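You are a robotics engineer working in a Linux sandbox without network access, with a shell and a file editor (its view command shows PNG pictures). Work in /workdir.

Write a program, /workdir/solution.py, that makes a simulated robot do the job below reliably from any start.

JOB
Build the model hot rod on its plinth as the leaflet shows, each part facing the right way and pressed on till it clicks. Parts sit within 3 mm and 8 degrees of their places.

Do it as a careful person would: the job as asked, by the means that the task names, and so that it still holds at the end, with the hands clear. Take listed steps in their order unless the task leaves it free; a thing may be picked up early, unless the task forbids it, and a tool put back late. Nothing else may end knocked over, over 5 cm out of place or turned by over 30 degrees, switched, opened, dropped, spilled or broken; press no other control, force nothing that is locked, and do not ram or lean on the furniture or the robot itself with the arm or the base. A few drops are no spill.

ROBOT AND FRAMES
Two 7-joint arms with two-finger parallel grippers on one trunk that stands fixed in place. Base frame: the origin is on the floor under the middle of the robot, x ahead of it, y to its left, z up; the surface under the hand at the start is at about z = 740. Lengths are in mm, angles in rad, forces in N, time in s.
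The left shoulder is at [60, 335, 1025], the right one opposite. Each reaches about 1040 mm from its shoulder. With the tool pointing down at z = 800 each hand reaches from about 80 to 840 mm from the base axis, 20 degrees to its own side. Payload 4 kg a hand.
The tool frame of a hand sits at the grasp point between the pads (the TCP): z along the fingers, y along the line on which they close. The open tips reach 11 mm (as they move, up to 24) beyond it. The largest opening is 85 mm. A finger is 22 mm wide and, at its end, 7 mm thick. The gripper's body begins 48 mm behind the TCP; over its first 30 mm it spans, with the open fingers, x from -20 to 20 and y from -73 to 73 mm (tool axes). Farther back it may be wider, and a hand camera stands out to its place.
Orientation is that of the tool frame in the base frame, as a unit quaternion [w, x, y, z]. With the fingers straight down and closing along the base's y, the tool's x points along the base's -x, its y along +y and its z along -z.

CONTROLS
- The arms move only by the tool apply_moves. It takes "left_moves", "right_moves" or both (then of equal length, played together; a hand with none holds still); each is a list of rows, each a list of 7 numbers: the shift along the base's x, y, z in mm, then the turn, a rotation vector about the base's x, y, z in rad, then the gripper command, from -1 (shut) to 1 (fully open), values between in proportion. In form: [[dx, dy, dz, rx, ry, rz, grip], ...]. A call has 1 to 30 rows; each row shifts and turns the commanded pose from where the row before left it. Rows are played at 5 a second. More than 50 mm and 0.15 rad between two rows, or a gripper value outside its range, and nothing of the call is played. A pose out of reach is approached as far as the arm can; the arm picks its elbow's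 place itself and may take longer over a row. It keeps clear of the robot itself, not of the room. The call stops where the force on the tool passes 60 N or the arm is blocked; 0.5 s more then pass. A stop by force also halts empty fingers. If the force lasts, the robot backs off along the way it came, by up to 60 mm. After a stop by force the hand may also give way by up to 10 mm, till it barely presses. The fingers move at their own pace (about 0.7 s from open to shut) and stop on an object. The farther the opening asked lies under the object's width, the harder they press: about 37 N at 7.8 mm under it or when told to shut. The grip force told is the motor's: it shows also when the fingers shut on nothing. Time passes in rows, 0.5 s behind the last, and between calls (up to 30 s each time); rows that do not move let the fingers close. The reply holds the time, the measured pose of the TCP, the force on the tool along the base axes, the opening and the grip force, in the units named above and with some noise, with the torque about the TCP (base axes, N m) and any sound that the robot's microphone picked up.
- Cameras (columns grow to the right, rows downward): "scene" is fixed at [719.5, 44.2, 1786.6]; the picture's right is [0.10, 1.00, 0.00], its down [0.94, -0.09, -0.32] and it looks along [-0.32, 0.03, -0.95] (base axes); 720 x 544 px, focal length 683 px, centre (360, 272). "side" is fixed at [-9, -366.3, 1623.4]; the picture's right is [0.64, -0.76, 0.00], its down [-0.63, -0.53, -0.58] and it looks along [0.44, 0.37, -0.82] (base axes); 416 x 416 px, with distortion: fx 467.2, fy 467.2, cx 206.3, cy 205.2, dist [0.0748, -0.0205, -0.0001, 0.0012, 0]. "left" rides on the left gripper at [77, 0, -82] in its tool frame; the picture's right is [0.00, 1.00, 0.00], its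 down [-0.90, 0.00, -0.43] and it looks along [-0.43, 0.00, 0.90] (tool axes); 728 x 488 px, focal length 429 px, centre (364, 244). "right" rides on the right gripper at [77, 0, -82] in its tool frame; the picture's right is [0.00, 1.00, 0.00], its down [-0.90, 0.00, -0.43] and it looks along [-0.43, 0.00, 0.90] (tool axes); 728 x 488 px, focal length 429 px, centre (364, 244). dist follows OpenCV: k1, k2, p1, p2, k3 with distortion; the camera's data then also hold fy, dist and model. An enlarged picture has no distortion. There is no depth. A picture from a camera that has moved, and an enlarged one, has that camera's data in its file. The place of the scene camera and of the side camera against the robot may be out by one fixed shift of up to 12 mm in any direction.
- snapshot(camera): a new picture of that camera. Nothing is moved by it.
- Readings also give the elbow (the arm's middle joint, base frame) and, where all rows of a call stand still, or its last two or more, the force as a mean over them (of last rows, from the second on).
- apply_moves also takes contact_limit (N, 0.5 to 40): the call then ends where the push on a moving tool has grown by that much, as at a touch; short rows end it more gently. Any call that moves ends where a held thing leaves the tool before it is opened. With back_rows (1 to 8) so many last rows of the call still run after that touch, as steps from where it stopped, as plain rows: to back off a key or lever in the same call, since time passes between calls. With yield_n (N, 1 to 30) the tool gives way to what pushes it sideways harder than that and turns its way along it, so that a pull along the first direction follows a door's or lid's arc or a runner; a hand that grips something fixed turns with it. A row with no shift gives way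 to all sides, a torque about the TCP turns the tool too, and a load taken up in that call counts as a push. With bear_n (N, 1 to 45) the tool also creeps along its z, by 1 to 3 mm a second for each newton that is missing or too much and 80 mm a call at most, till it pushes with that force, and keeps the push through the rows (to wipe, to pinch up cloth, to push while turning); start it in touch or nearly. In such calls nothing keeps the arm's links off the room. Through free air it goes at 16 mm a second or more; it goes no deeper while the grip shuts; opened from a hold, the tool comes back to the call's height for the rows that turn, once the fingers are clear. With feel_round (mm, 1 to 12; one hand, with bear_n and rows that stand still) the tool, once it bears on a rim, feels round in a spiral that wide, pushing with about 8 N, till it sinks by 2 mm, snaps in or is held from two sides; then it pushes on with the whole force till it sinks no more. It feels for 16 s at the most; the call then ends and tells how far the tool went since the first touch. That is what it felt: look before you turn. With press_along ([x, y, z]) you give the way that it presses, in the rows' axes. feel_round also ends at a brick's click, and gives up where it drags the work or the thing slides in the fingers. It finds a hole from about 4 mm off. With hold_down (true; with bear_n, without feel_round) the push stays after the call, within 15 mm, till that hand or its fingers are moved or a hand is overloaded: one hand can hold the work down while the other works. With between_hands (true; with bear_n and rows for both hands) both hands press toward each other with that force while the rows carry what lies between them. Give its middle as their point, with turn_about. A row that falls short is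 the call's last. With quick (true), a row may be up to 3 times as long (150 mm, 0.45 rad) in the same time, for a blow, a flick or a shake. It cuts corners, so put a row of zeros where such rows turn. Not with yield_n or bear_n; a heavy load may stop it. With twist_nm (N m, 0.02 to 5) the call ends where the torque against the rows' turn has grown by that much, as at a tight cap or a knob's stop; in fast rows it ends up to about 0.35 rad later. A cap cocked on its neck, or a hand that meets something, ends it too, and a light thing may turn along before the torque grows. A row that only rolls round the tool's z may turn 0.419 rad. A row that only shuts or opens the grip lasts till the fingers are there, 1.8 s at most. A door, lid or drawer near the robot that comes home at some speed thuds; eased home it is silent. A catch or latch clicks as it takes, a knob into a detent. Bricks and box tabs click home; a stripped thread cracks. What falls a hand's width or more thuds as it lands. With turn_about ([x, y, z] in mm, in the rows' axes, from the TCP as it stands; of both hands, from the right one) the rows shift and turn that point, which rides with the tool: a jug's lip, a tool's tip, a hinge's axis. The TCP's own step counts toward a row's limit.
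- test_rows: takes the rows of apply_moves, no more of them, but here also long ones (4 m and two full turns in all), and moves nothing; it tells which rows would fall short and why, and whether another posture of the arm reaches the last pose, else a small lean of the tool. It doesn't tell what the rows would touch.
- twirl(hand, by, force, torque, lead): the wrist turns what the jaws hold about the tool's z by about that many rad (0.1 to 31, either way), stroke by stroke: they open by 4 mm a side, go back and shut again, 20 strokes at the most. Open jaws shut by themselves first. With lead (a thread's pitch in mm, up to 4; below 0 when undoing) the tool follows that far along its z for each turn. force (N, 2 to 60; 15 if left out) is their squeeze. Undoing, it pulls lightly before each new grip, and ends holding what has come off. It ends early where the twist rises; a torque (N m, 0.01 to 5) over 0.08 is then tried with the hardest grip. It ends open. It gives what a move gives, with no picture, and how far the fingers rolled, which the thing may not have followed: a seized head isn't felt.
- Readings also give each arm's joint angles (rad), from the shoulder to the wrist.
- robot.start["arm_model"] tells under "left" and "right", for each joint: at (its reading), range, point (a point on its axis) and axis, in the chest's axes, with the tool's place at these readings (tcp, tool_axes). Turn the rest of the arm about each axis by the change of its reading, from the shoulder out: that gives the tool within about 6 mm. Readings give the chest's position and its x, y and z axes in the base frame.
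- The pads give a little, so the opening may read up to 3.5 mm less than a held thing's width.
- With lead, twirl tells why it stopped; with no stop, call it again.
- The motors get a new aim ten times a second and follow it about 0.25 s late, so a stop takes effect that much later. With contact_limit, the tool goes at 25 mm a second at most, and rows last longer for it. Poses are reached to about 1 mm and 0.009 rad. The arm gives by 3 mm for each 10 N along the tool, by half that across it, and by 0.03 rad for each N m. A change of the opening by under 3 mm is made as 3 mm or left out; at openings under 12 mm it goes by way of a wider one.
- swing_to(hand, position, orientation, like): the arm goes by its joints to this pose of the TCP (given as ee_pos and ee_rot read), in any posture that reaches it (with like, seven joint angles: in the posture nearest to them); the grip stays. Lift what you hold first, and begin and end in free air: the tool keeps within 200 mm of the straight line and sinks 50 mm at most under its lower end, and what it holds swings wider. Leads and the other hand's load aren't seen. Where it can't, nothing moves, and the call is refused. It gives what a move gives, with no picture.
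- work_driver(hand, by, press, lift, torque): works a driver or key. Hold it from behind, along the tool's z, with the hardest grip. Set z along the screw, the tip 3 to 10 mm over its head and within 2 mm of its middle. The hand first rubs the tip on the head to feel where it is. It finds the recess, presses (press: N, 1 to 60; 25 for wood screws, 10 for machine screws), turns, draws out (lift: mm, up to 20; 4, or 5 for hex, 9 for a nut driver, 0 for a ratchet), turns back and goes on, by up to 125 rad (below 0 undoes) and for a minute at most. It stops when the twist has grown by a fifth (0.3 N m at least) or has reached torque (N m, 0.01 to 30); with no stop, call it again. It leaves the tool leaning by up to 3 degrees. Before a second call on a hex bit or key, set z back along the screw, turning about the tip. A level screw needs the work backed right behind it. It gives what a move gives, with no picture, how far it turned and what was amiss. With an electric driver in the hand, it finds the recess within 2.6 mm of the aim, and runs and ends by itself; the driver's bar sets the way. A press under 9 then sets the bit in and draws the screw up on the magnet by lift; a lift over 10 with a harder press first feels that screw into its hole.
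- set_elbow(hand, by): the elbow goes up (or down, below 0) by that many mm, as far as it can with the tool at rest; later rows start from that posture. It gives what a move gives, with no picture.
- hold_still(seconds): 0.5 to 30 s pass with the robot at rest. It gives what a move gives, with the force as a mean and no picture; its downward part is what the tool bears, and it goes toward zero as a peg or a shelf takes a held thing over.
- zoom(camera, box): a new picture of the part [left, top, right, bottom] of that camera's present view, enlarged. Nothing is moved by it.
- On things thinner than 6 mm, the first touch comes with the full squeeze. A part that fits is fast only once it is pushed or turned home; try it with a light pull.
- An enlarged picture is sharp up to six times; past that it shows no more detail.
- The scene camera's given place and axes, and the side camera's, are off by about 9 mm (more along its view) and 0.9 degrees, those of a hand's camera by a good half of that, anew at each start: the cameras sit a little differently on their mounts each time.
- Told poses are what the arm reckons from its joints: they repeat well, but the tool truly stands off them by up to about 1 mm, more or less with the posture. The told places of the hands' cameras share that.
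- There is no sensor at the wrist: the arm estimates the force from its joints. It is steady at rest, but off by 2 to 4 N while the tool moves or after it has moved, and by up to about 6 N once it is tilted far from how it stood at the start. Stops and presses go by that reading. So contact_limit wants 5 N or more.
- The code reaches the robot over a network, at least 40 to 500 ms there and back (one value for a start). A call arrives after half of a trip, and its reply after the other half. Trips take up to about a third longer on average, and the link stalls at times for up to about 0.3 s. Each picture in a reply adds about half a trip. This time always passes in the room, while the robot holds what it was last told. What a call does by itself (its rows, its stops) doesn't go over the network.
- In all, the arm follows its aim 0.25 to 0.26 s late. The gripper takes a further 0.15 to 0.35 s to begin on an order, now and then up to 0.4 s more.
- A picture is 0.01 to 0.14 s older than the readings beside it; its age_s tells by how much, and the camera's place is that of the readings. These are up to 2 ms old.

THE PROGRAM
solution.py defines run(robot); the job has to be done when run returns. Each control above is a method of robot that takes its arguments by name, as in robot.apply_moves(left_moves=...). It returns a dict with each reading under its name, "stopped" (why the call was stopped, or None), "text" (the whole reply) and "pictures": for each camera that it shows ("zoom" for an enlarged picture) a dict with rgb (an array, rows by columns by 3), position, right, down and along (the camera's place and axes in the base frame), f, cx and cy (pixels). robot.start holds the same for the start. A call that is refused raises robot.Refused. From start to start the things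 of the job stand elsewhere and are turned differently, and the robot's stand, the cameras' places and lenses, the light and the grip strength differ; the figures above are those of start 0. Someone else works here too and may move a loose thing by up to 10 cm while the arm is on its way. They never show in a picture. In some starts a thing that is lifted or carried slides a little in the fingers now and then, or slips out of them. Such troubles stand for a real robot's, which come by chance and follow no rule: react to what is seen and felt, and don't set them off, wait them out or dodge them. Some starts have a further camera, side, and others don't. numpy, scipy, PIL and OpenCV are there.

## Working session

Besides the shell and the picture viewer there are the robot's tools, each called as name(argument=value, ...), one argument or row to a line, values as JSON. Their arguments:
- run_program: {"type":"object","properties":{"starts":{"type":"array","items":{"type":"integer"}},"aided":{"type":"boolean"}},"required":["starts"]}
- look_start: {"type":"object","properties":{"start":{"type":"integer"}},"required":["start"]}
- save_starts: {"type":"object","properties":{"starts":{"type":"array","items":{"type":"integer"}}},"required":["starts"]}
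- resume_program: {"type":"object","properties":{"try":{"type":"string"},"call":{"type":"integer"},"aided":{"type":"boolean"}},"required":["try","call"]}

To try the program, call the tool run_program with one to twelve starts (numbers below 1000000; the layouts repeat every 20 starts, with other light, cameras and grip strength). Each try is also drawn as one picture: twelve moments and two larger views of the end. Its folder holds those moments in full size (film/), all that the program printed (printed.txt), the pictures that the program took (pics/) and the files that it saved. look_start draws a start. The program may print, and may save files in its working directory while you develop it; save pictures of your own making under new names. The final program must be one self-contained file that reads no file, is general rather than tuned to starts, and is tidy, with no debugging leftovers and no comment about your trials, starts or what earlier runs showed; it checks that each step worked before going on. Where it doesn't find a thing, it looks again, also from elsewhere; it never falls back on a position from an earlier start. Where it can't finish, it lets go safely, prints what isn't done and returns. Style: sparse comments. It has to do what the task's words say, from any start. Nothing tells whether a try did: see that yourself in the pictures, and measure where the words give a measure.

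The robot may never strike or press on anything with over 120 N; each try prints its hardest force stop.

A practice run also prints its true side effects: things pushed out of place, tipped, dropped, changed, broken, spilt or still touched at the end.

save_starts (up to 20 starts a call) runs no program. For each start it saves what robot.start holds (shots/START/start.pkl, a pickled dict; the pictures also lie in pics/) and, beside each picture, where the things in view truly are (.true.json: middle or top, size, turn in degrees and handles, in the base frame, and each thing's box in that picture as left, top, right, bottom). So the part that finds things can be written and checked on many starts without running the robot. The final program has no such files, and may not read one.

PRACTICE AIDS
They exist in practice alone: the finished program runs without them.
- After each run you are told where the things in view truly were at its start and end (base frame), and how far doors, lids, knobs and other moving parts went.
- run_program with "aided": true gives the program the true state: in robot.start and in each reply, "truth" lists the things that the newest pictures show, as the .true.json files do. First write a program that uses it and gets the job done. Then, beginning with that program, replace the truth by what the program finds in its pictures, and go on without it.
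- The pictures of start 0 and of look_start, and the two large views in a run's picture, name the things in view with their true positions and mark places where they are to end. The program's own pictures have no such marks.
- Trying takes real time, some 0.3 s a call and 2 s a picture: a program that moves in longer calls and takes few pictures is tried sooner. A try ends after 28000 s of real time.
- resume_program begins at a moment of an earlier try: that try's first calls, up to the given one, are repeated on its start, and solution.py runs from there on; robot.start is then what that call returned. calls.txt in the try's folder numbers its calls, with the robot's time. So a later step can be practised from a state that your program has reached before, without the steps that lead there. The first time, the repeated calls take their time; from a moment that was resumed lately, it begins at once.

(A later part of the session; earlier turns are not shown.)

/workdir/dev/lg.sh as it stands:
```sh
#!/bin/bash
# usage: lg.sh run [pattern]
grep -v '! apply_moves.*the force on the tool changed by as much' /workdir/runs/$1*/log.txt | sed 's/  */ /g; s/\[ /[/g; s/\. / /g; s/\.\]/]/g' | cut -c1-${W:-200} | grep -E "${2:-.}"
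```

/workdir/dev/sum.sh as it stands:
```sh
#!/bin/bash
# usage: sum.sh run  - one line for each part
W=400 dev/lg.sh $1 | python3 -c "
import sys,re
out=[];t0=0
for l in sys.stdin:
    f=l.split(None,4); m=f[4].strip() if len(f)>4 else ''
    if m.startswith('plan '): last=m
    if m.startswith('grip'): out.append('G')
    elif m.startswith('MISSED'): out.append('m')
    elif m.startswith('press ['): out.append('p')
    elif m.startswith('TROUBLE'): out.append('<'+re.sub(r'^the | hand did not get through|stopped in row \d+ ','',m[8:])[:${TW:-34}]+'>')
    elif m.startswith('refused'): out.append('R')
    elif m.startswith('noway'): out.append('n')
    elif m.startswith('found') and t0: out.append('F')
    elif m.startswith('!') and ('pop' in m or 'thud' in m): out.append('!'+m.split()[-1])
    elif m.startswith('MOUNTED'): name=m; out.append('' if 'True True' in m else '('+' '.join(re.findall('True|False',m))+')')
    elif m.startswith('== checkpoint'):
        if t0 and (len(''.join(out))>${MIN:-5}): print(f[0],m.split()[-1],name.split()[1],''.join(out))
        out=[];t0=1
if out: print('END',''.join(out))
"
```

run_program(
  starts=[217,247,246,258,244,251],
)

```text
start 217: the program ran to its end; ended at 2121 s after 1255 calls; force stops 0; side effects: none; picture: runs/039_start217/film.png
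truly, at the start (base frame, mm): chassis plinth middle [524.0, 24.0, 767.0], turned -17.0 degrees; narrow wheel middle [408.0, 357.0, 768.0], turned -96.0 degrees; narrow wheel middle [400.0, 268.0, 768.0], turned -96.0 degrees; wide wheel middle [412.0, -178.0, 773.0], turned -102.0 degrees; wide wheel middle [393.0, -266.0, 773.0], turned -102.0 degrees; engine block middle [498.0, 212.0, 766.0], turned 1.0 degrees; ribbed blower middle [634.0, 297.0, 758.0], turned 51.0 degrees; air scoop middle [693.0, 435.0, 752.0], turned -175.0 degrees; radiator middle [679.0, 221.0, 753.0], turned 0.0 degrees; headlamp bar middle [590.0, 255.0, 754.0], turned 7.0 degrees; exhaust stack middle [585.0, 356.0, 755.0], turned -175.0 degrees; exhaust stack middle [643.0, 365.0, 765.0], turned -90.0 degrees; car body middle [557.0, -141.0, 765.0], turned -74.0 degrees; bucket seat middle [487.0, -326.0, 759.0], turned -35.0 degrees; bucket seat middle [444.0, -350.0, 755.0], turned -20.0 degrees; steering column middle [643.0, -394.0, 755.0], turned -115.0 degrees
truly, at the end (base frame, mm): chassis plinth middle [524.0, 24.0, 767.0], turned -16.0 degrees; narrow wheel middle [428.0, 9.0, 777.0], turned -16.0 degrees; narrow wheel middle [452.0, 90.0, 777.0], turned -16.0 degrees; wide wheel middle [610.0, 45.0, 782.0], turned 164.0 degrees; wide wheel middle [585.0, -39.0, 782.0], turned 164.0 degrees; engine block middle [481.0, 37.0, 806.0], turned -16.0 degrees; ribbed blower middle [474.0, 39.0, 828.0], turned -17.0 degrees; air scoop middle [477.0, 38.0, 842.0], turned -16.0 degrees; radiator middle [441.0, 49.0, 811.0], turned -16.0 degrees; headlamp bar middle [425.0, 54.0, 800.0], turned -16.0 degrees; exhaust stack middle [469.0, 6.0, 805.0], turned 164.0 degrees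; exhaust stack middle [488.0, 70.0, 805.0], turned -16.0 degrees; car body middle [549.0, 17.0, 807.0], turned -16.0 degrees; bucket seat middle [561.0, 1.0, 819.0], turned -16.0 degrees; bucket seat middle [568.0, 25.0, 819.0], turned -17.0 degrees; steering column middle [534.0, 9.0, 819.0], turned -16.0 degrees
unseen []
The hot rod is built.

start 247: the program ran to its end; ended at 2283 s after 1281 calls; force stops 0; side effects: none; picture: runs/039_start247/film.png
truly, at the start (base frame, mm): chassis plinth middle [569.0, -77.0, 767.0], turned -180.0 degrees; narrow wheel middle [448.0, 235.0, 768.0], turned -90.0 degrees; narrow wheel middle [448.0, 145.0, 768.0], turned -90.0 degrees; wide wheel middle [449.0, -212.0, 773.0], turned -84.0 degrees; wide wheel middle [458.0, -302.0, 773.0], turned -84.0 degrees; engine block middle [531.0, 220.0, 766.0], turned 87.0 degrees; ribbed blower middle [668.0, 211.0, 758.0], turned -123.0 degrees; air scoop middle [512.0, 360.0, 752.0], turned -8.0 degrees; radiator middle [537.0, 292.0, 754.0], turned -177.0 degrees; headlamp bar middle [737.0, 157.0, 746.0], turned 0.0 degrees; exhaust stack middle [622.0, 315.0, 765.0], turned 90.0 degrees; exhaust stack middle [667.0, 323.0, 755.0], turned -173.0 degrees; car body middle [554.0, -230.0, 766.0], turned -10.0 degrees; bucket seat middle [532.0, -378.0, 759.0], turned -2.0 degrees; bucket seat middle [518.0, -430.0, 757.0], turned 96.0 degrees; steering column middle [571.0, -434.0, 758.0], turned 79.0 degrees
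truly, at the end (base frame, mm): chassis plinth middle [571.0, -76.0, 767.0], turned -180.0 degrees; narrow wheel middle [659.0, -34.0, 777.0], turned -180.0 degrees; narrow wheel middle [659.0, -118.0, 777.0], turned -180.0 degrees; wide wheel middle [495.0, -33.0, 782.0], turned -180.0 degrees; wide wheel middle [495.0, -121.0, 782.0], turned -180.0 degrees; engine block middle [616.0, -76.0, 806.0], turned -180.0 degrees; ribbed blower middle [624.0, -76.0, 828.0], turned -180.0 degrees; air scoop middle [620.0, -76.0, 842.0], turned 180.0 degrees; radiator middle [658.0, -76.0, 811.0], turned -179.0 degrees; headlamp bar middle [675.0, -76.0, 800.0], turned -180.0 degrees; exhaust stack middle [619.0, -110.0, 805.0], turned -180.0 degrees; exhaust stack middle [619.0, -42.0, 805.0], turned 0.0 degrees; car body middle [545.0, -76.0, 807.0], turned -180.0 degrees; bucket seat middle [529.0, -64.0, 819.0], turned -180.0 degrees; bucket seat middle [529.0, -89.0, 819.0], turned -180.0 degrees; steering column middle [557.0, -64.0, 819.0], turned -180.0 degrees
unseen []
The hot rod is built.

start 246: the program ran to its end; ended at 2262 s after 1343 calls; force stops 0; side effects: none; picture: runs/039_start246/film.png
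truly, at the start (base frame, mm): chassis plinth middle [364.0, 14.0, 767.0], turned -42.0 degrees; narrow wheel middle [246.0, 312.0, 768.0], turned -74.0 degrees; narrow wheel middle [272.0, 225.0, 768.0], turned -74.0 degrees; wide wheel middle [266.0, -248.0, 773.0], turned -83.0 degrees; wide wheel middle [277.0, -337.0, 773.0], turned -83.0 degrees; engine block middle [367.0, 240.0, 766.0], turned -92.0 degrees; ribbed blower middle [375.0, 303.0, 758.0], turned -130.0 degrees; air scoop middle [341.0, 435.0, 757.0], turned 12.0 degrees; radiator middle [441.0, 204.0, 754.0], turned -96.0 degrees; headlamp bar middle [506.0, 232.0, 754.0], turned -158.0 degrees; exhaust stack middle [489.0, 379.0, 755.0], turned -180.0 degrees; exhaust stack middle [306.0, 263.0, 747.0], turned -64.0 degrees; car body middle [380.0, -205.0, 766.0], turned -90.0 degrees; bucket seat middle [486.0, -371.0, 759.0], turned -106.0 degrees; bucket seat middle [428.0, -347.0, 759.0], turned -78.0 degrees; steering column middle [355.0, -342.0, 758.0], turned -169.0 degrees
truly, at the end (base frame, mm): chassis plinth middle [363.0, 15.0, 767.0], turned -42.0 degrees; narrow wheel middle [270.0, 44.0, 777.0], turned -42.0 degrees; narrow wheel middle [327.0, 106.0, 777.0], turned -42.0 degrees; wide wheel middle [390.0, -68.0, 782.0], turned -42.0 degrees; wide wheel middle [449.0, -3.0, 782.0], turned -42.0 degrees; engine block middle [330.0, 46.0, 806.0], turned -42.0 degrees; ribbed blower middle [324.0, 51.0, 828.0], turned -41.0 degrees; air scoop middle [327.0, 49.0, 842.0], turned -43.0 degrees; radiator middle [299.0, 74.0, 811.0], turned -42.0 degrees; headlamp bar middle [287.0, 86.0, 800.0], turned -43.0 degrees; exhaust stack middle [305.0, 23.0, 805.0], turned 138.0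 degrees; exhaust stack middle [351.0, 73.0, 805.0], turned -42.0 degrees; car body middle [383.0, -2.0, 807.0], turned -42.0 degrees; bucket seat middle [386.0, -22.0, 819.0], turned -43.0 degrees; bucket seat middle [403.0, -4.0, 819.0], turned -43.0 degrees; steering column middle [365.0, -3.0, 819.0], turned -42.0 degrees
unseen []
The hot rod is built.

start 258: the program ran to its end; ended at 2364 s after 1331 calls; force stops 0; side effects: none; picture: runs/039_start258/film.png
truly, at the start (base frame, mm): chassis plinth middle [501.0, 79.0, 767.0], turned 19.0 degrees; narrow wheel middle [344.0, 385.0, 768.0], turned -94.0 degrees; narrow wheel middle [337.0, 295.0, 768.0], turned -94.0 degrees; wide wheel middle [355.0, -112.0, 773.0], turned -86.0 degrees; wide wheel middle [361.0, -202.0, 773.0], turned -86.0 degrees; engine block middle [481.0, 312.0, 766.0], turned -46.0 degrees; ribbed blower middle [455.0, 425.0, 758.0], turned -90.0 degrees; air scoop middle [572.0, 542.0, 749.0], turned 63.0 degrees; radiator middle [411.0, 301.0, 751.0], turned -180.0 degrees; headlamp bar middle [538.0, 403.0, 754.0], turned 131.0 degrees; exhaust stack middle [407.0, 444.0, 747.0], turned -179.0 degrees; exhaust stack middle [592.0, 465.0, 765.0], turned -90.0 degrees; car body middle [458.0, -91.0, 766.0], turned -125.0 degrees; bucket seat middle [470.0, -234.0, 759.0], turned -87.0 degrees; bucket seat middle [436.0, -301.0, 757.0], turned 176.0 degrees; steering column middle [625.0, -257.0, 755.0], turned -37.0 degrees
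truly, at the end (base frame, mm): chassis plinth middle [471.0, 144.0, 767.0], turned 20.0 degrees; narrow wheel middle [403.0, 74.0, 777.0], turned 20.0 degrees; narrow wheel middle [374.0, 153.0, 777.0], turned 20.0 degrees; wide wheel middle [558.0, 129.0, 782.0], turned 20.0 degrees; wide wheel middle [527.0, 212.0, 782.0], turned 20.0 degrees; engine block middle [429.0, 129.0, 806.0], turned 20.0 degrees; ribbed blower middle [422.0, 126.0, 828.0], turned 20.0 degrees; air scoop middle [425.0, 127.0, 842.0], turned 20.0 degrees; radiator middle [390.0, 114.0, 811.0], turned 20.0 degrees; headlamp bar middle [374.0, 108.0, 800.0], turned 19.0 degrees; exhaust stack middle [438.0, 96.0, 805.0], turned -160.0 degrees; exhaust stack middle [415.0, 159.0, 805.0], turned 20.0 degrees; car body middle [496.0, 153.0, 807.0], turned 20.0 degrees; bucket seat middle [515.0, 147.0, 819.0], turned 22.0 degrees; bucket seat middle [506.0, 171.0, 819.0], turned 20.0 degrees; steering column middle [489.0, 137.0, 819.0], turned 20.0 degrees
unseen []
The hot rod is built.

start 244: the program ran to its end; ended at 2617 s after 1461 calls; force stops 0; side effects: none; picture: runs/039_start244/film.png
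truly, at the start (base frame, mm): chassis plinth middle [403.0, 23.0, 767.0], turned 92.0 degrees; narrow wheel middle [247.0, 286.0, 768.0], turned -90.0 degrees; narrow wheel middle [248.0, 196.0, 768.0], turned -90.0 degrees; wide wheel middle [263.0, -156.0, 773.0], turned -91.0 degrees; wide wheel middle [261.0, -246.0, 773.0], turned -91.0 degrees; engine block middle [328.0, 335.0, 766.0], turned 51.0 degrees; ribbed blower middle [449.0, 222.0, 758.0], turned -87.0 degrees; air scoop middle [474.0, 421.0, 757.0], turned -34.0 degrees; radiator middle [520.0, 191.0, 754.0], turned -47.0 degrees; headlamp bar middle [521.0, 290.0, 754.0], turned 141.0 degrees; exhaust stack middle [447.0, 352.0, 755.0], turned 163.0 degrees; exhaust stack middle [493.0, 365.0, 765.0], turned -90.0 degrees; car body middle [356.0, -239.0, 766.0], turned -4.0 degrees; bucket seat middle [439.0, -366.0, 759.0], turned -130.0 degrees; bucket seat middle [434.0, -326.0, 759.0], turned 12.0 degrees; steering column middle [519.0, -333.0, 755.0], turned 3.0 degrees
truly, at the end (base frame, mm): chassis plinth middle [401.0, 23.0, 767.0], turned 91.0 degrees; narrow wheel middle [361.0, -66.0, 777.0], turned -89.0 degrees; narrow wheel middle [445.0, -64.0, 777.0], turned -89.0 degrees; wide wheel middle [443.0, 100.0, 782.0], turned 91.0 degrees; wide wheel middle [355.0, 98.0, 782.0], turned 91.0 degrees; engine block middle [402.0, -22.0, 806.0], turned 91.0 degrees; ribbed blower middle [402.0, -30.0, 828.0], turned 91.0 degrees; air scoop middle [402.0, -26.0, 842.0], turned 90.0 degrees; radiator middle [403.0, -64.0, 811.0], turned 92.0 degrees; headlamp bar middle [403.0, -81.0, 800.0], turned 91.0 degrees; exhaust stack middle [436.0, -25.0, 805.0], turned -89.0 degrees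; exhaust stack middle [368.0, -26.0, 805.0], turned 91.0 degrees; car body middle [400.0, 49.0, 807.0], turned 91.0 degrees; bucket seat middle [387.0, 65.0, 819.0], turned 91.0 degrees; bucket seat middle [413.0, 65.0, 819.0], turned 92.0 degrees; steering column middle [413.0, 37.0, 819.0], turned 90.0 degrees
unseen []
The hot rod is built.

start 251: the program ran to its end; ended at 2330 s after 1429 calls; force stops 0; side effects: none; picture: runs/039_start251/film.png
truly, at the start (base frame, mm): chassis plinth middle [470.0, 70.0, 767.0], turned -90.0 degrees; narrow wheel middle [302.0, 369.0, 768.0], turned -98.0 degrees; narrow wheel middle [290.0, 280.0, 768.0], turned -98.0 degrees; wide wheel middle [285.0, -121.0, 773.0], turned -86.0 degrees; wide wheel middle [291.0, -211.0, 773.0], turned -86.0 degrees; engine block middle [399.0, 275.0, 766.0], turned 55.0 degrees; ribbed blower middle [436.0, 394.0, 758.0], turned -83.0 degrees; air scoop middle [426.0, 466.0, 757.0], turned 90.0 degrees; radiator middle [513.0, 324.0, 754.0], turned 38.0 degrees; headlamp bar middle [365.0, 370.0, 746.0], turned -4.0 degrees; exhaust stack middle [490.0, 435.0, 755.0], turned -10.0 degrees; exhaust stack middle [549.0, 414.0, 765.0], turned -92.0 degrees; car body middle [406.0, -238.0, 766.0], turned 7.0 degrees; bucket seat middle [493.0, -349.0, 755.0], turned -126.0 degrees; bucket seat middle [402.0, -322.0, 759.0], turned 109.0 degrees; steering column middle [454.0, -301.0, 758.0], turned -109.0 degrees
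truly, at the end (base frame, mm): chassis plinth middle [471.0, 70.0, 767.0], turned -89.0 degrees; narrow wheel middle [428.0, 158.0, 777.0], turned -89.0 degrees; narrow wheel middle [512.0, 159.0, 777.0], turned -89.0 degrees; wide wheel middle [428.0, -6.0, 782.0], turned -89.0 degrees; wide wheel middle [516.0, -5.0, 782.0], turned -89.0 degrees; engine block middle [470.0, 115.0, 806.0], turned -89.0 degrees; ribbed blower middle [470.0, 123.0, 828.0], turned -89.0 degrees; air scoop middle [470.0, 119.0, 842.0], turned -88.0 degrees; radiator middle [470.0, 157.0, 811.0], turned -90.0 degrees; headlamp bar middle [470.0, 174.0, 800.0], turned -89.0 degrees; exhaust stack middle [437.0, 118.0, 805.0], turned 91.0 degrees; exhaust stack middle [504.0, 119.0, 805.0], turned -89.0 degrees; car body middle [471.0, 44.0, 807.0], turned -89.0 degrees; bucket seat middle [459.0, 28.0, 819.0], turned -89.0 degrees; bucket seat middle [484.0, 28.0, 819.0], turned -89.0 degrees; steering column middle [458.0, 56.0, 819.0], turned -89.0 degrees
unseen []
The hot rod is built.
```

```bash
cd /workdir; ls; wc -l src/*.py; for s in 217 247 246 258 244 251; do dev/sum.sh 039_start$s 2>&1 | cut -c1-220 | head -40; echo ------; done
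```

```text
__pycache__
dev
mk.sh
pics
runs
shots
solution.py
src
src_025
src_026
src_030
src_031
src_036
start0
   308 src/a_geometry.py
    36 src/b_kit.py
   112 src/b_parts.py
   219 src/c_vision.py
    52 src/c_zcolour.py
    51 src/d_gripper.py
    63 src/e_arm.py
   302 src/f_hand.py
   127 src/g_layout.py
   211 src/g_search.py
   222 src/h_grasps.py
    90 src/h_kcell.py
   178 src/i_survey.py
   172 src/j_plan.py
   138 src/k_work.py
   206 src/l_mount.py
   113 src/m_run.py
  2600 total
1135 m16 windscreen nnnGGp
------
760 m10 headlamp GGGGGp
------
511 m6 exhaust G<left arm was stopped: stopped (lef>FGGp
871 m11 radiator GGp!popp
1168 m15 seat GG<right: (right hand): the force on >Gp
------
234 m1 narrow G<chassis is not held down>Gp
599 m6 exhaust G!thud<left arm was stopped: stopped (lef>FGGp
1326 m18 roll <pictures of the roll bar disagree>Gp
------
526 m6 exhaust GG<exhaust is not in the grip><exhaust is not where it was>FGp
877 m11 radiator G!thud<left arm was stopped: stopped (lef>FGGp!pop
1052 m13 steering GGp<steering column has turned in the >Gp
1413 m17 tank G!thud<right arm was stopped: stopped (ri>FGp
------
297 m2 narrow nGG<no clear way for the left arm>Gp
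582 m6 exhaust G!thud<left arm was stopped: stopped (lef>FGGp
1114 m13 steering GG<right: (right hand): the held thin>FGG!thud<right arm was stopped: stopped (ri>FGGp
------
```

```bash
cd /workdir; ls runs | tail -12; ls runs/039_start217 | head -20; ls runs/039_start217/film; cat dev/sum.sh
```

```text
031_start35
031_start37
031_start38
031_start39
034_start37
035_start37
039_start217
039_start244
039_start246
039_start247
039_start251
039_start258
calls.txt
film
film.png
fits.pkl
log.txt
pics
printed.txt
solution.py
state_m0.pkl
state_m1.pkl
state_m10.pkl
state_m11.pkl
state_m12.pkl
state_m13.pkl
state_m14.pkl
state_m15.pkl
state_m16.pkl
state_m17.pkl
state_m18.pkl
state_m2.pkl
00_0s.png
01_73s.png
02_124s.png
03_250s.png
04_355s.png
05_541s.png
06_744s.png
07_1076s.png
08_1258s.png
09_1553s.png
10_1814s.png
11_2121s.png
#!/bin/bash
# usage: sum.sh run  - one line for each part
W=400 dev/lg.sh $1 | python3 -c "
import sys,re
out=[];t0=0
for l in sys.stdin:
    f=l.split(None,4); m=f[4].strip() if len(f)>4 else ''
    if m.startswith('plan '): last=m
    if m.startswith('grip'): out.append('G')
    elif m.startswith('MISSED'): out.append('m')
    elif m.startswith('press ['): out.append('p')
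    elif m.startswith('TROUBLE'): out.append('<'+re.sub(r'^the | hand did not get through|stopped in row \d+ ','',m[8:])[:${TW:-34}]+'>')
    elif m.startswith('refused'): out.append('R')
    elif m.startswith('noway'): out.append('n')
    elif m.startswith('found') and t0: out.append('F')
    elif m.startswith('!') and ('pop' in m or 'thud' in m): out.append('!'+m.split()[-1])
    elif m.startswith('MOUNTED'): name=m; out.append('' if 'True True' in m else '('+' '.join(re.findall('True|False',m))+')')
    elif m.startswith('== checkpoint'):
        if t0 and (len(''.join(out))>${MIN:-5}): print(f[0],m.split()[-1],name.split()[1],''.join(out))
        out=[];t0=1
if out: print('END',''.join(out))
"
```

```bash
cd /workdir; cat src/a_geometry.py src/b_kit.py src/b_parts.py
```

```text
"""Builds the model hot rod on its plinth, in the order of the leaflet.

Every part is modelled as a union of convex pieces. The hand cameras are calibrated on the
chassis, parts are located by fitting their edges to several pictures, and a part that lies
the wrong way up is turned over on the table. Lengths are in mm; poses are 4x4.
"""
import itertools
import re
from contextlib import suppress
from copy import copy
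from functools import cached_property, lru_cache

import cv2
import numpy as np
from scipy.sparse import csr_matrix
from scipy.sparse.csgraph import dijkstra
from scipy.spatial import ConvexHull, cKDTree
from scipy.spatial.transform import Rotation

X, Y, Z = np.eye(3)
HANDS = ('left', 'right')


# ---------------------------------------------------------------- geometry

def unit(v):
    v = np.asarray(v, float)
    return v / np.maximum(np.linalg.norm(v, axis=-1, keepdims=True), 1e-12)


def turn(vector):
    return cv2.Rodrigues(np.asarray(vector, float))[0]


def turn_vector(R):
    return Rotation.from_matrix(R).as_rotvec()


def pose(p=(0, 0, 0), R=np.eye(3)):
    T = np.eye(4)
    T[:3, :3], T[:3, 3] = R, p
    return T


def inverse(T):
    return pose(-T[:3, :3].T @ T[:3, 3], T[:3, :3].T)


def apply(T, points):
    return np.asarray(points, float) @ T[:3, :3].T + T[:3, 3]


def shifted(T, by):
    return pose(T[:3, 3] + by, T[:3, :3])


def nudged(T, step, pivot):
    """T shifted by step[:3] and turned by step[3:] about the pivot, in the outer frame."""
    R = turn(step[3:])
    return pose(pivot + step[:3] - R @ pivot, R) @ T


def gap(A, B, point=(0, 0, 0)):
    """Distance at a point of the body, and angle, between two of its poses."""
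    cos = (np.trace(A[:3, :3].T @ B[:3, :3]) - 1) / 2
    return np.linalg.norm(apply(A, point) - apply(B, point)), np.arccos(np.clip(cos, -1, 1))


def frame(z, y):
    """Axes with this z, and a y as near to the given one as can be."""
    z = unit(z)
    x = unit(np.cross(y, z))
    return np.stack([x, np.cross(z, x), z], axis=-1)


def across(v):
    return unit(np.cross(v, X if abs(v[0]) < 0.8 * np.linalg.norm(v) else Y))


def sphere_points(n):
    k = np.arange(n) + 0.5
    z, a = 1 - 2 * k / n, np.pi * (1 + 5 ** 0.5) * k
    return np.c_[np.sqrt(1 - z * z) * np.cos(a), np.sqrt(1 - z * z) * np.sin(a), z]


def box(x, y, z):
    """Corners of a box; a single number stands for the span from -it to +it."""
    spans = [(-s, s) if np.isscalar(s) else s for s in (x, y, z)]
    return np.array(list(itertools.product(*spans)), float)


def circle(centre, axis, radius, n=16):
    u = across(axis)
    a = np.arange(n)[:, None] * 2 * np.pi / n
    return np.asarray(centre) + radius * (np.cos(a) * u + np.sin(a) * np.cross(unit(axis), u))


def lathe(origin, axis, profile, n=16):
    return np.vstack([circle(np.asarray(origin) + at * unit(axis), axis, r, n) for at, r in profile])


def rod(a, b, radius, n=16):
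    axis = np.subtract(b, a)
    return lathe(a, axis, [(0, radius), (np.linalg.norm(axis), radius)], n)


def tube(path, radius, n=12):
    """Convex pieces of a pipe with mitred bends."""
    path = np.asarray(path, float)
    way = unit(np.diff(path, axis=0))
    mitres = unit(np.vstack([way[:1], way[:-1] + way[1:], way[-1:]]))
    pieces = []
    for k, along in enumerate(way):
        ring = circle((0, 0, 0), along, radius, n)
        pieces.append(np.vstack([path[j] + ring - np.outer(ring @ mitres[j] / (along @ mitres[j]), along)
                                 for j in (k, k + 1)]))
    return pieces


def mirrored(points):
    """The points (x, y, z) together with (x, -y, z)."""
    points = np.asarray(points, float)
    return np.vstack([points, points * [1, -1, 1]])


def peg(x, y, z, half_x, half_y):
    return np.vstack([box(half_x, half_y, (0, 4.1)), box(half_x - 0.9, half_y - 0.9, (4.1, 5))]) + [x, y, z]


def panel(x, y, z):
    """The corners, in order, of a box that is flat in one of its spans."""
    corners = box(x, y, z)
    flat = np.ptp(corners, axis=0).argmin()
    return corners.reshape(2, 2, 2, 3).take(0, flat).reshape(4, 3)[[0, 1, 3, 2]]


def socket(half_x, half_y):
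    return 'any', panel(half_x, half_y, 0)


class Solid:
    """A union of convex pieces, each given by its corner points."""

    def __init__(self, pieces):
        self.pieces = [np.asarray(p, float) for p in pieces]
        self.hulls = [ConvexHull(p) for p in self.pieces]
        planes = [h.equations[np.unique(h.equations.round(3) + 0.0, axis=0, return_index=True)[1]]
                  for h in self.hulls]
        self.planes = [p.astype(np.float32) for p in planes]
        self.all_planes = np.vstack(self.planes)
        self.starts = np.cumsum([0] + [len(p) for p in planes[:-1]])
        self.corners = np.vstack(self.pieces)
        self.low, self.high = self.corners.min(0), self.corners.max(0)
        self.centre = (self.low + self.high) / 2
        self.radius = np.linalg.norm(self.corners - self.centre, axis=1).max()
        self.middles = np.array([(p.min(0) + p.max(0)) / 2 for p in self.pieces])
        self.radii = np.array([np.linalg.norm(p - m, axis=1).max() for p, m in zip(self.pieces, self.middles)])
        self.opaque = np.ones(len(self.pieces), bool)

    @cached_property
    def outermost(self):
        return self.corners[ConvexHull(self.corners).vertices]

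    def piece_distances(self, points):
        """For each piece and point, how far outside the point is (below 0 inside)."""
        heights = self.all_planes[:, :3] @ np.asarray(points, np.float32).T + self.all_planes[:, 3:]
        return np.maximum.reduceat(heights, self.starts, axis=0)

    def distance(self, points):
        return self.piece_distances(points).min(0)

    def hides(self, points, eye, skin=0.12):
        """Whether the solid stands between each point and the eye."""
        rays = eye - points
        to_middles = self.middles - eye
        reach = to_middles @ unit(rays).T
        near = self.opaque[:, None] & ((to_middles ** 2).sum(1)[:, None] - reach ** 2 < self.radii[:, None] ** 2)
        hidden = np.zeros(len(points), bool)
        starts, rays = points.astype(np.float32), rays.astype(np.float32)
        for planes, candidates in zip(self.planes, near):
            k = np.flatnonzero(candidates & ~hidden)
            if len(k):
                slope = planes[:, :3] @ rays[k].T + 1e-9
                t = -(planes[:, :3] @ starts[k].T + planes[:, 3:] + skin) / slope
                enter = np.where(slope < 0, t, 0).max(0, initial=0)
                hidden[k] = enter < np.where(slope > 0, t, 1).min(0, initial=1)
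        return hidden

    def spans(self, points, way):
        """Where the lines through the points along a way first enter and last leave the solid."""
        first, last = np.full(len(points), np.inf), np.full(len(points), -np.inf)
        for planes in self.planes:
            slope = planes[:, :3] @ way + 1e-9
            t = -(points @ planes[:, :3].T + planes[:, 3]) / slope
            enter, leave = t[:, slope < 0].max(1), t[:, slope > 0].min(1)
            hit = enter < leave
            first[hit], last[hit] = np.minimum(first, enter)[hit], np.maximum(last, leave)[hit]
        return first, last

    def hull_edges(self):
        """(piece, corner, corner, normal, normal) for each edge of each piece."""
        for i, h in enumerate(self.hulls):
            normals = h.equations[:, :3]
            for f, k in zip(*np.nonzero(h.neighbors > np.arange(len(normals))[:, None])):
                g = h.neighbors[f, k]
                if normals[f] @ normals[g] < 0.9995:
                    a, b = np.delete(h.simplices[f], k)
                    yield i, a, b, normals[f], normals[g]

    def surface(self, step):
        """Evenly spread points of the outer surface, their normals and their pieces."""
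        points, normals, owners = [], [], []
        for i, (h, corners) in enumerate(zip(self.hulls, self.pieces)):
            triangles = corners[h.simplices]
            sides = triangles[:, 1:] - triangles[:, :1]
            area = np.linalg.norm(np.cross(sides[:, 0], sides[:, 1]), axis=1) / 2
            n = int(area.sum() / step ** 2 * 5) + 8
            rng = np.random.default_rng(i)
            f = rng.choice(len(area), n, p=area / area.sum())
            uv = rng.random((n, 2))
            uv = np.where(uv.sum(1, keepdims=True) > 1, 1 - uv, uv)
            points.append(triangles[f, 0] + np.einsum('nk,nkj->nj', uv, sides[f]))
            normals.append(h.equations[f, :3])
            owners.append(np.full(n, i))
        points, normals, owners = np.vstack(points), np.vstack(normals), np.concatenate(owners)
        keep = thinned(points, step)
        keep = keep[self.distance(points[keep] + 0.1 * normals[keep]) > 0]
        return points[keep], normals[keep], owners[keep]


def thinned(points, step):
    cells = np.floor(points / step).astype(np.int64) + 2 ** 19
    return np.unique(cells @ [2 ** 40, 2 ** 20, 1], return_index=True)[1]


class Shape(Solid):
    """A solid with paint, and with points along the edges that a picture can show."""

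    def __init__(self, painted, decals=(), step=1.5):
        super().__init__([piece for _, piece in painted])
        self.paints = np.array([paint for paint, _ in painted], object)
        self.step, self.opaque = step, self.paints != 'glass'
        outlines = [outline for _, outline in decals]
        self.nodes = np.vstack([self.corners, *outlines])
        first = np.cumsum([0] + [len(p) for p in self.pieces])
        edges = [(first[i] + a, first[i] + b, i, n, m) for i, a, b, n, m in self.hull_edges()]
        at = first[-1]
        for outline in outlines:
            edges += [(at + k, at + (k + 1) % len(outline), -1, X, -X) for k in range(len(outline))]
            at += len(outline)
        a, b, owner, n1, n2 = (np.array(v) for v in zip(*edges))
        length = np.linalg.norm(self.nodes[b] - self.nodes[a], axis=1)
        count = np.maximum(np.round(length / step), 1).astype(int)
        k = np.repeat(np.arange(len(a)), count)
        t = (np.concatenate([np.arange(c) for c in count]) + 0.5) / count[k]
        points = self.nodes[a[k]] * (1 - t[:, None]) + self.nodes[b[k]] * t[:, None]
        tangents = unit(self.nodes[b[k]] - self.nodes[a[k]])
        crease = (n1[k] * n2[k]).sum(1) < np.cos(0.6)
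        keep = (self.piece_distances(points)[self.opaque].min(0) > -0.1) & (self.opaque[owner[k]] | (owner[k] < 0))
        keep &= ~(crease & self.is_seam(points, tangents) & (owner[k] >= 0))
        k = k[keep]
        self.edge_points, self.tangents, self.crease = points[keep], tangents[keep], crease[keep]
        self.faces, self.lengths, self.edge_owner = (n1[k], n2[k]), (length / count)[k], owner[k]
        self.anchors = a[k], b[k], t[keep]
        self.spots, self.spot_normals, owners = self.surface(1.3 * step)
        self.spot_paints = self.paints[owners]
        for paint, outline in decals:
            if paint:
                normal = unit(np.cross(outline[1] - outline[0], outline[2] - outline[0]))
                slab = Solid([np.vstack([outline - 0.3 * normal, outline + 0.3 * normal])])
                self.spot_paints[slab.distance(self.spots) < 0] = paint

    def is_seam(self, points, tangents):
        """Where two pieces of one paint meet flush, or a pipe goes on, there is no edge to see."""
        u = unit(np.cross(tangents, [0.53, 0.71, 0.46]))
        v = np.cross(tangents, u)
        inside = np.array([self.piece_distances(points + 0.2 * (np.cos(a) * u + np.sin(a) * v)) < 0
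                           for a in np.arange(12) * np.pi / 6]) & self.opaque[:, None]
        touched, filled = inside.any(0), inside.any(1).sum(0)
        paints = sum(touched[self.paints == paint].any(0).astype(int) for paint in set(self.paints))
        return (filled == 12) | ((touched.sum(0) > 1) & (abs(filled - 6) <= 1) & (paints == 1))

    def seen_edges(self, eye):
        """Indices of the edge points that show from the eye (given in the shape's frame)."""
        rays = eye - self.edge_points
        a, b = ((rays * n).sum(1) > 0 for n in self.faces)
        k = np.flatnonzero((a != b) | (self.crease & a))
        k = k[abs((unit(rays[k]) * self.tangents[k]).sum(1)) < 0.96]
        return k[~self.hides(self.edge_points[k], eye)]

    def seen_spots(self, eye):
        """Indices of the surface points that show from the eye, and the area that each stands for."""
        facing = (unit(eye - self.spots) * self.spot_normals).sum(1)
        k = np.flatnonzero(facing > 0.1)
        k = k[~self.hides(self.spots[k], eye)]
        return k, facing[k] * (1.15 * self.step) ** 2


class Assembly(Shape):
    """Shapes, each in its place, as one."""

    def __init__(self, placed):
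        Solid.__init__(self, [apply(T, piece) for shape, T in placed for piece in shape.pieces])
        self.edge_points = np.vstack([apply(T, shape.edge_points) for shape, T in placed])
        self.tangents = np.vstack([shape.tangents @ T[:3, :3].T for shape, T in placed])
        self.faces = [np.vstack([shape.faces[k] @ T[:3, :3].T for shape, T in placed]) for k in (0, 1)]
        for name in ('crease', 'lengths', 'opaque'):
            setattr(self, name, np.concatenate([getattr(shape, name) for shape, _ in placed]))


# ---------------------------------------------------------------- the kit
# The car's nose points along -x. A part's origin is the middle of its socket's mouth.

TABLE, BOARD, DECK = 740.0, 8.0, 49.0
FRONT_AXLE, REAR_AXLE = (-88, 36, 37.9), (76, 33, 42.9)
HOLD_DOWN_SPOTS = [(x, 15, DECK) for x in range(-98, 99, 14)] + [(x, y, 15.6) for x in (-125, 124) for y in (0, 30)]


def chassis_shape():
    pieces = [('wood', box(134.5, 61.6, (0, 15.6))), ('frame', box((-110.5, 108.5), 17.1, (45, DECK)))]
    pieces += [('steel', peg(x, 0, DECK, a, b)) for x, a, b in (
        (-104, 2.5, 6), (-87, 2.5, 8), (-48, 10, 5), (26, 14, 8), (73, 2.5, 10), (97, 4, 6))]
    pieces += [('black', rod((x, 0, 15.6), (x, 0, 45), 5.9)) for x in (-50, 40)]
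    for (x, y, z), radius, end, paint in ((FRONT_AXLE, 2.6, 44.7, 'steel'), (REAR_AXLE, 4.1, 51.5, 'frame')):
        pieces.append((paint, rod((x, 2.7 - y, z), (x, y - 2.7, z), radius)))
        for out in (Y, -Y):
            pieces += [('steel', lathe((x, 0, z), out, [(y - 2.7, 6.4), (y, 6.4)])),
                       ('steel', lathe((x, 0, z), out, [(y, 2.25), (end - 0.9, 2.25), (end, 1.35)]))]
    for s in (1, -1):
        pieces += [('frame', box((-111.6, 109.6), (s * 17.1, s * 22.65), (41.1, 48.35))),
                   ('frame', box((-65.8, -30.2), (s * 22.65, s * 36.9), (43.9, DECK))),
                   ('steel', peg(-48, s * 31, DECK, 9, 2.45))]
    return Shape(pieces, step=2.5)


def stand_shape():
    lean = turn(0.535 * Y)
    cells = [(None, panel(0, (y - 100, y), (z, z + 88)) @ lean.T) for y in (200, 100, 0, -100) for z in (14, 102, 190)]
    return Shape([('white', box((0, 3), 210, (3, 309)) @ lean.T)], cells, step=8)


CHASSIS, STAND = chassis_shape(), stand_shape()
MAT = Shape([('wood', box(99.6, 119.6, (0, BOARD)))], step=5)
RACK = Shape([('wood', box(25.6, 81.6, (0, BOARD)))], step=5)


def wheel_model(radius, width):
    """The hole is at z = 0, the whitewall at z = width."""
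    tyre = lathe((0, 0, 0), Z, [(0, radius - 2.6), (2.6, radius), (width - 2.6, radius), (width, radius - 2.6)], 32)
    inner = [('yellow', circle((0, 0, 0), Z, 0.59 * radius, 24)), ('any', circle((0, 0, 0), Z, 2.6, 12))]
    outer = [(paint, circle((0, 0, width), Z, share * radius, 24)) for paint, share in (('white', 0.78), ('hub', 0.59))]
    return [('black', tyre)], inner + outer


def engine_model():
    length, waist, knee, top = 20.0, 12.0, 15.0, 30.1
    vee = mirrored([(x, y, z) for x in (-length, length) for y, z in ((waist, knee), (20.3, 23.4), (12.0, top))])
    bell = mirrored([(x, y, z) for x, y, span in ((length, 11.4, (1.4, 22.6)), (30.7, 6.1, (2.5, 12.3))) for z in span])
    cover = box(17.5, 3.3, 1.1) @ turn(-0.73 * X).T + [0, 16.8, 27.6]
    pulley = lathe((0, 0, 12.3), X, [(x, 6.8) for x in (-24.4, -21.1)])
    return [('orange', box(length, waist, (0, knee))), ('orange', vee), ('steel', bell), ('black', pulley),
            ('steel', cover), ('steel', cover * [1, -1, 1]), ('steel', peg(0, 0, top, 6.9, 4.0))], [socket(10.3, 5.3)]


def blower_model():
    length, width, top, shaft, belt = 14.7, 9.9, 14.7, 8.0, -20.9
    ribs = [(None, panel((x - 0.6, x + 0.6), (y, y), (2.2, 14.4))) for x in np.arange(-3, 4) * 4.0 for y in (width, -width)]
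    return [('steel', box(length, width, (0, top))), ('steel', peg(0, 0, top, 6.0, 3.0)),
            ('steel', rod((-length, 0, shaft), (belt, 0, shaft), 2.9)),
            ('black', rod((-24.2, 0, shaft), (belt, 0, shaft), 6.4))], [socket(7.3, 4.4)] + ribs


def scoop_model():
    foot, front, rear, wide, slim = 7.5, -15.2, 12.9, 13.0, 7.3
    hood = mirrored([(front, wide, foot), (front, wide, 17.8), (-1.9, 11.9, 17.3), (rear, slim, 10.7), (rear, slim, foot)])
    holes = [('red', circle((front, y * 7.9, 13.0), X, 3.6, 12)) for y in (-1, 0, 1)]
    return [('blue', box((-8.9, 10.7), 7.7, (0, foot))), ('blue', hood)], [socket(6.3, 3.3)] + holes


def radiator_model():
    depth, width, top = 6.0, 17.0, 41.9
    shell = mirrored([(x, y, z) for x in (-depth, depth) for y, z in ((width, 0), (width, 34.1), (14.1, 38.9), (5.1, top))])
    grille = 'grille', panel((-depth, -depth), 13.1, (7.1, 34.0))
    return [('brass', shell), ('steel', rod((0, 0, top), (0, 0, 44.6), 2.4))], [socket(2.8, 8.4), grille]


def lamps_model():
    spread, bar = 22.0, np.array([0.2, 0, 9.8])
    lamp = lathe((0, spread, 15.6), X, [(-5.2, 7.0), (-2.2, 6.6), (2.2, 5.4), (5.2, 2.3)])
    return [('steel', box(5.85, 10.8, (0, 11.5))), ('steel', rod(bar - spread * Y, bar + spread * Y, 1.5, 10)),
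            ('any', lamp), ('any', lamp * [1, -1, 1])], [socket(2.9, 6.3)]


def exhaust_model():
    """The pipes bend toward -y."""
    top, root, bore = 9.5, 1.0, 3.1
    path = np.array([(0, root, top), (0, root, 18.9), (0, -6.9, 29.1)])
    places = (np.arange(4)[:, None] - 3 / 2) * 8.4 * X
    pipes = [('white', piece + at) for piece in tube(path, bore, 10) for at in places]
    mouths = [('black', circle(path[2] + at, path[2] - path[1], 2.3, 10)) for at in places]
    return [('white', box(16.9, 5.9, (0, top)))] + pipes, [socket(9.3, 2.8)] + mouths


def body_model():
    front, dash, back, rear, inner, outer, floor, dash_top = -37.6, -26.0, 35.0, 38.0, 25.6, 28.6, 8.5, 30.4
    wall, seat = box((dash, back), (inner, outer), (floor, 28.2)), peg(14, 25 / 2, floor, 5, 4)
    pieces = [('red', piece) for piece in (
        box((front, rear), outer, (0, floor)), box((front, dash), outer, (floor, dash_top)),
        box((back, rear), outer, (floor, 32.2)), wall, wall * [1, -1, 1])]
    pieces += [('steel', piece) for piece in (
        seat, seat * [1, -1, 1], peg(-17, -25 / 2, floor, 3, 3), peg(-32, 0, dash_top, 2, 12))]
    return pieces, [socket(14.3, 8.3), ('black', panel((dash, back), inner, (floor, floor)))]


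def seat_model():
    width, front, back, rear, cushion, edge = 10.8, -12.5, 9.6, 17.2, 10.0, 2.2
    ball = np.vstack([circle(edge * np.sin(a) * X, X, edge * np.cos(a), 12) for a in np.radians([-90, -60, -30, 0, 30, 60, 90])])
    rest = (box((back + edge, rear - edge), width - edge, (7, 43.5 - edge))[:, None] + ball).reshape(-1, 3)
    seams = [(None, panel((front + 1, back - 1), (y, y + 4), (cushion, cushion))) for y in (-6, 2)]
    return [('cream', piece) for piece in (
        box((front, 11.7), width, (0, cushion)), box((11, rear), width, (0, 6.8)), rest,
        box((back - 0.9, back), 9.8, (cushion, 40.8)))], [socket(5.3, 4.3)] + seams


def column_model():
    top, hub = 10.4, np.array([4.7, 0, 36.7])
    ring = circle(hub, turn(0.44 * Y) @ Z, 10.0, 16)
    rim = tube(np.vstack([ring[-1:], ring, ring[:2]]), 1.4, 12)[1:-1]
    return [('black', box(7.2, 6.8, (0, top))), ('steel', rod((0, 0, top), hub, 1.7, 10))] + [
        ('black', piece) for piece in rim], [socket(3.3, 3.3)]


def windscreen_model():
    """What shows of the chrome frame is the glint along its middle."""
    foot, width, height, corner = 7.4, 24.3, 31.2, 1.5
    side = np.array([(0, width, foot), (0, width, height - corner), (0, width - corner, height)])
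    path = np.vstack([side, side[::-1] * [1, -1, 1]])
    faint = [('glass', piece) for piece in [box(1 / 2, width - 1, (foot, height - 1)), *tube(path, 3 / 2)]]
    return [('steel', piece) for piece in [box(5.4, 25.7, (0, foot)), *tube(path, 0.4)]] + faint, [socket(2.5, 12.3)]


def roll_bar_model():
    foot, width, height, bend, rung = 8.5, 20.1, 62.0, 8.6, 35.9
    side = np.array([(0, width, foot)] + [(0, width - bend * (1 - np.cos(a)), height - bend * (1 - np.sin(a)))
                                          for a in np.radians([0, 30, 60, 90])])
    hoop = tube(np.vstack([side, side[::-1] * [1, -1, 1]]), 2.5)
    return [('yellow', piece) for piece in (
        box(5.9, 23.9, (0, foot)), rod((0, -width, rung), (0, width, rung), 2.2, 12), *hoop)], [socket(2.8, 10.3)]


def tank_model():
    axis, radius = 19.5, 12.0
    drum = mirrored(lathe((0, 0, axis), Y, [(18.1, radius), (20.2, 7.9), (21.2, 3.0)], 24))
    bands = [(None, circle((0, side * y, axis), Y, radius + 1 / 20, 24)) for side in (1, -1) for y in (8.9, 11.1)]
    return [('black', box(9.7, 12.8, (0, 9.9))), ('green', drum),
            ('steel', rod((0, 0, axis + radius), (0, 0, 34.6), 3.0))], [socket(4.3, 6.3)] + bands
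```

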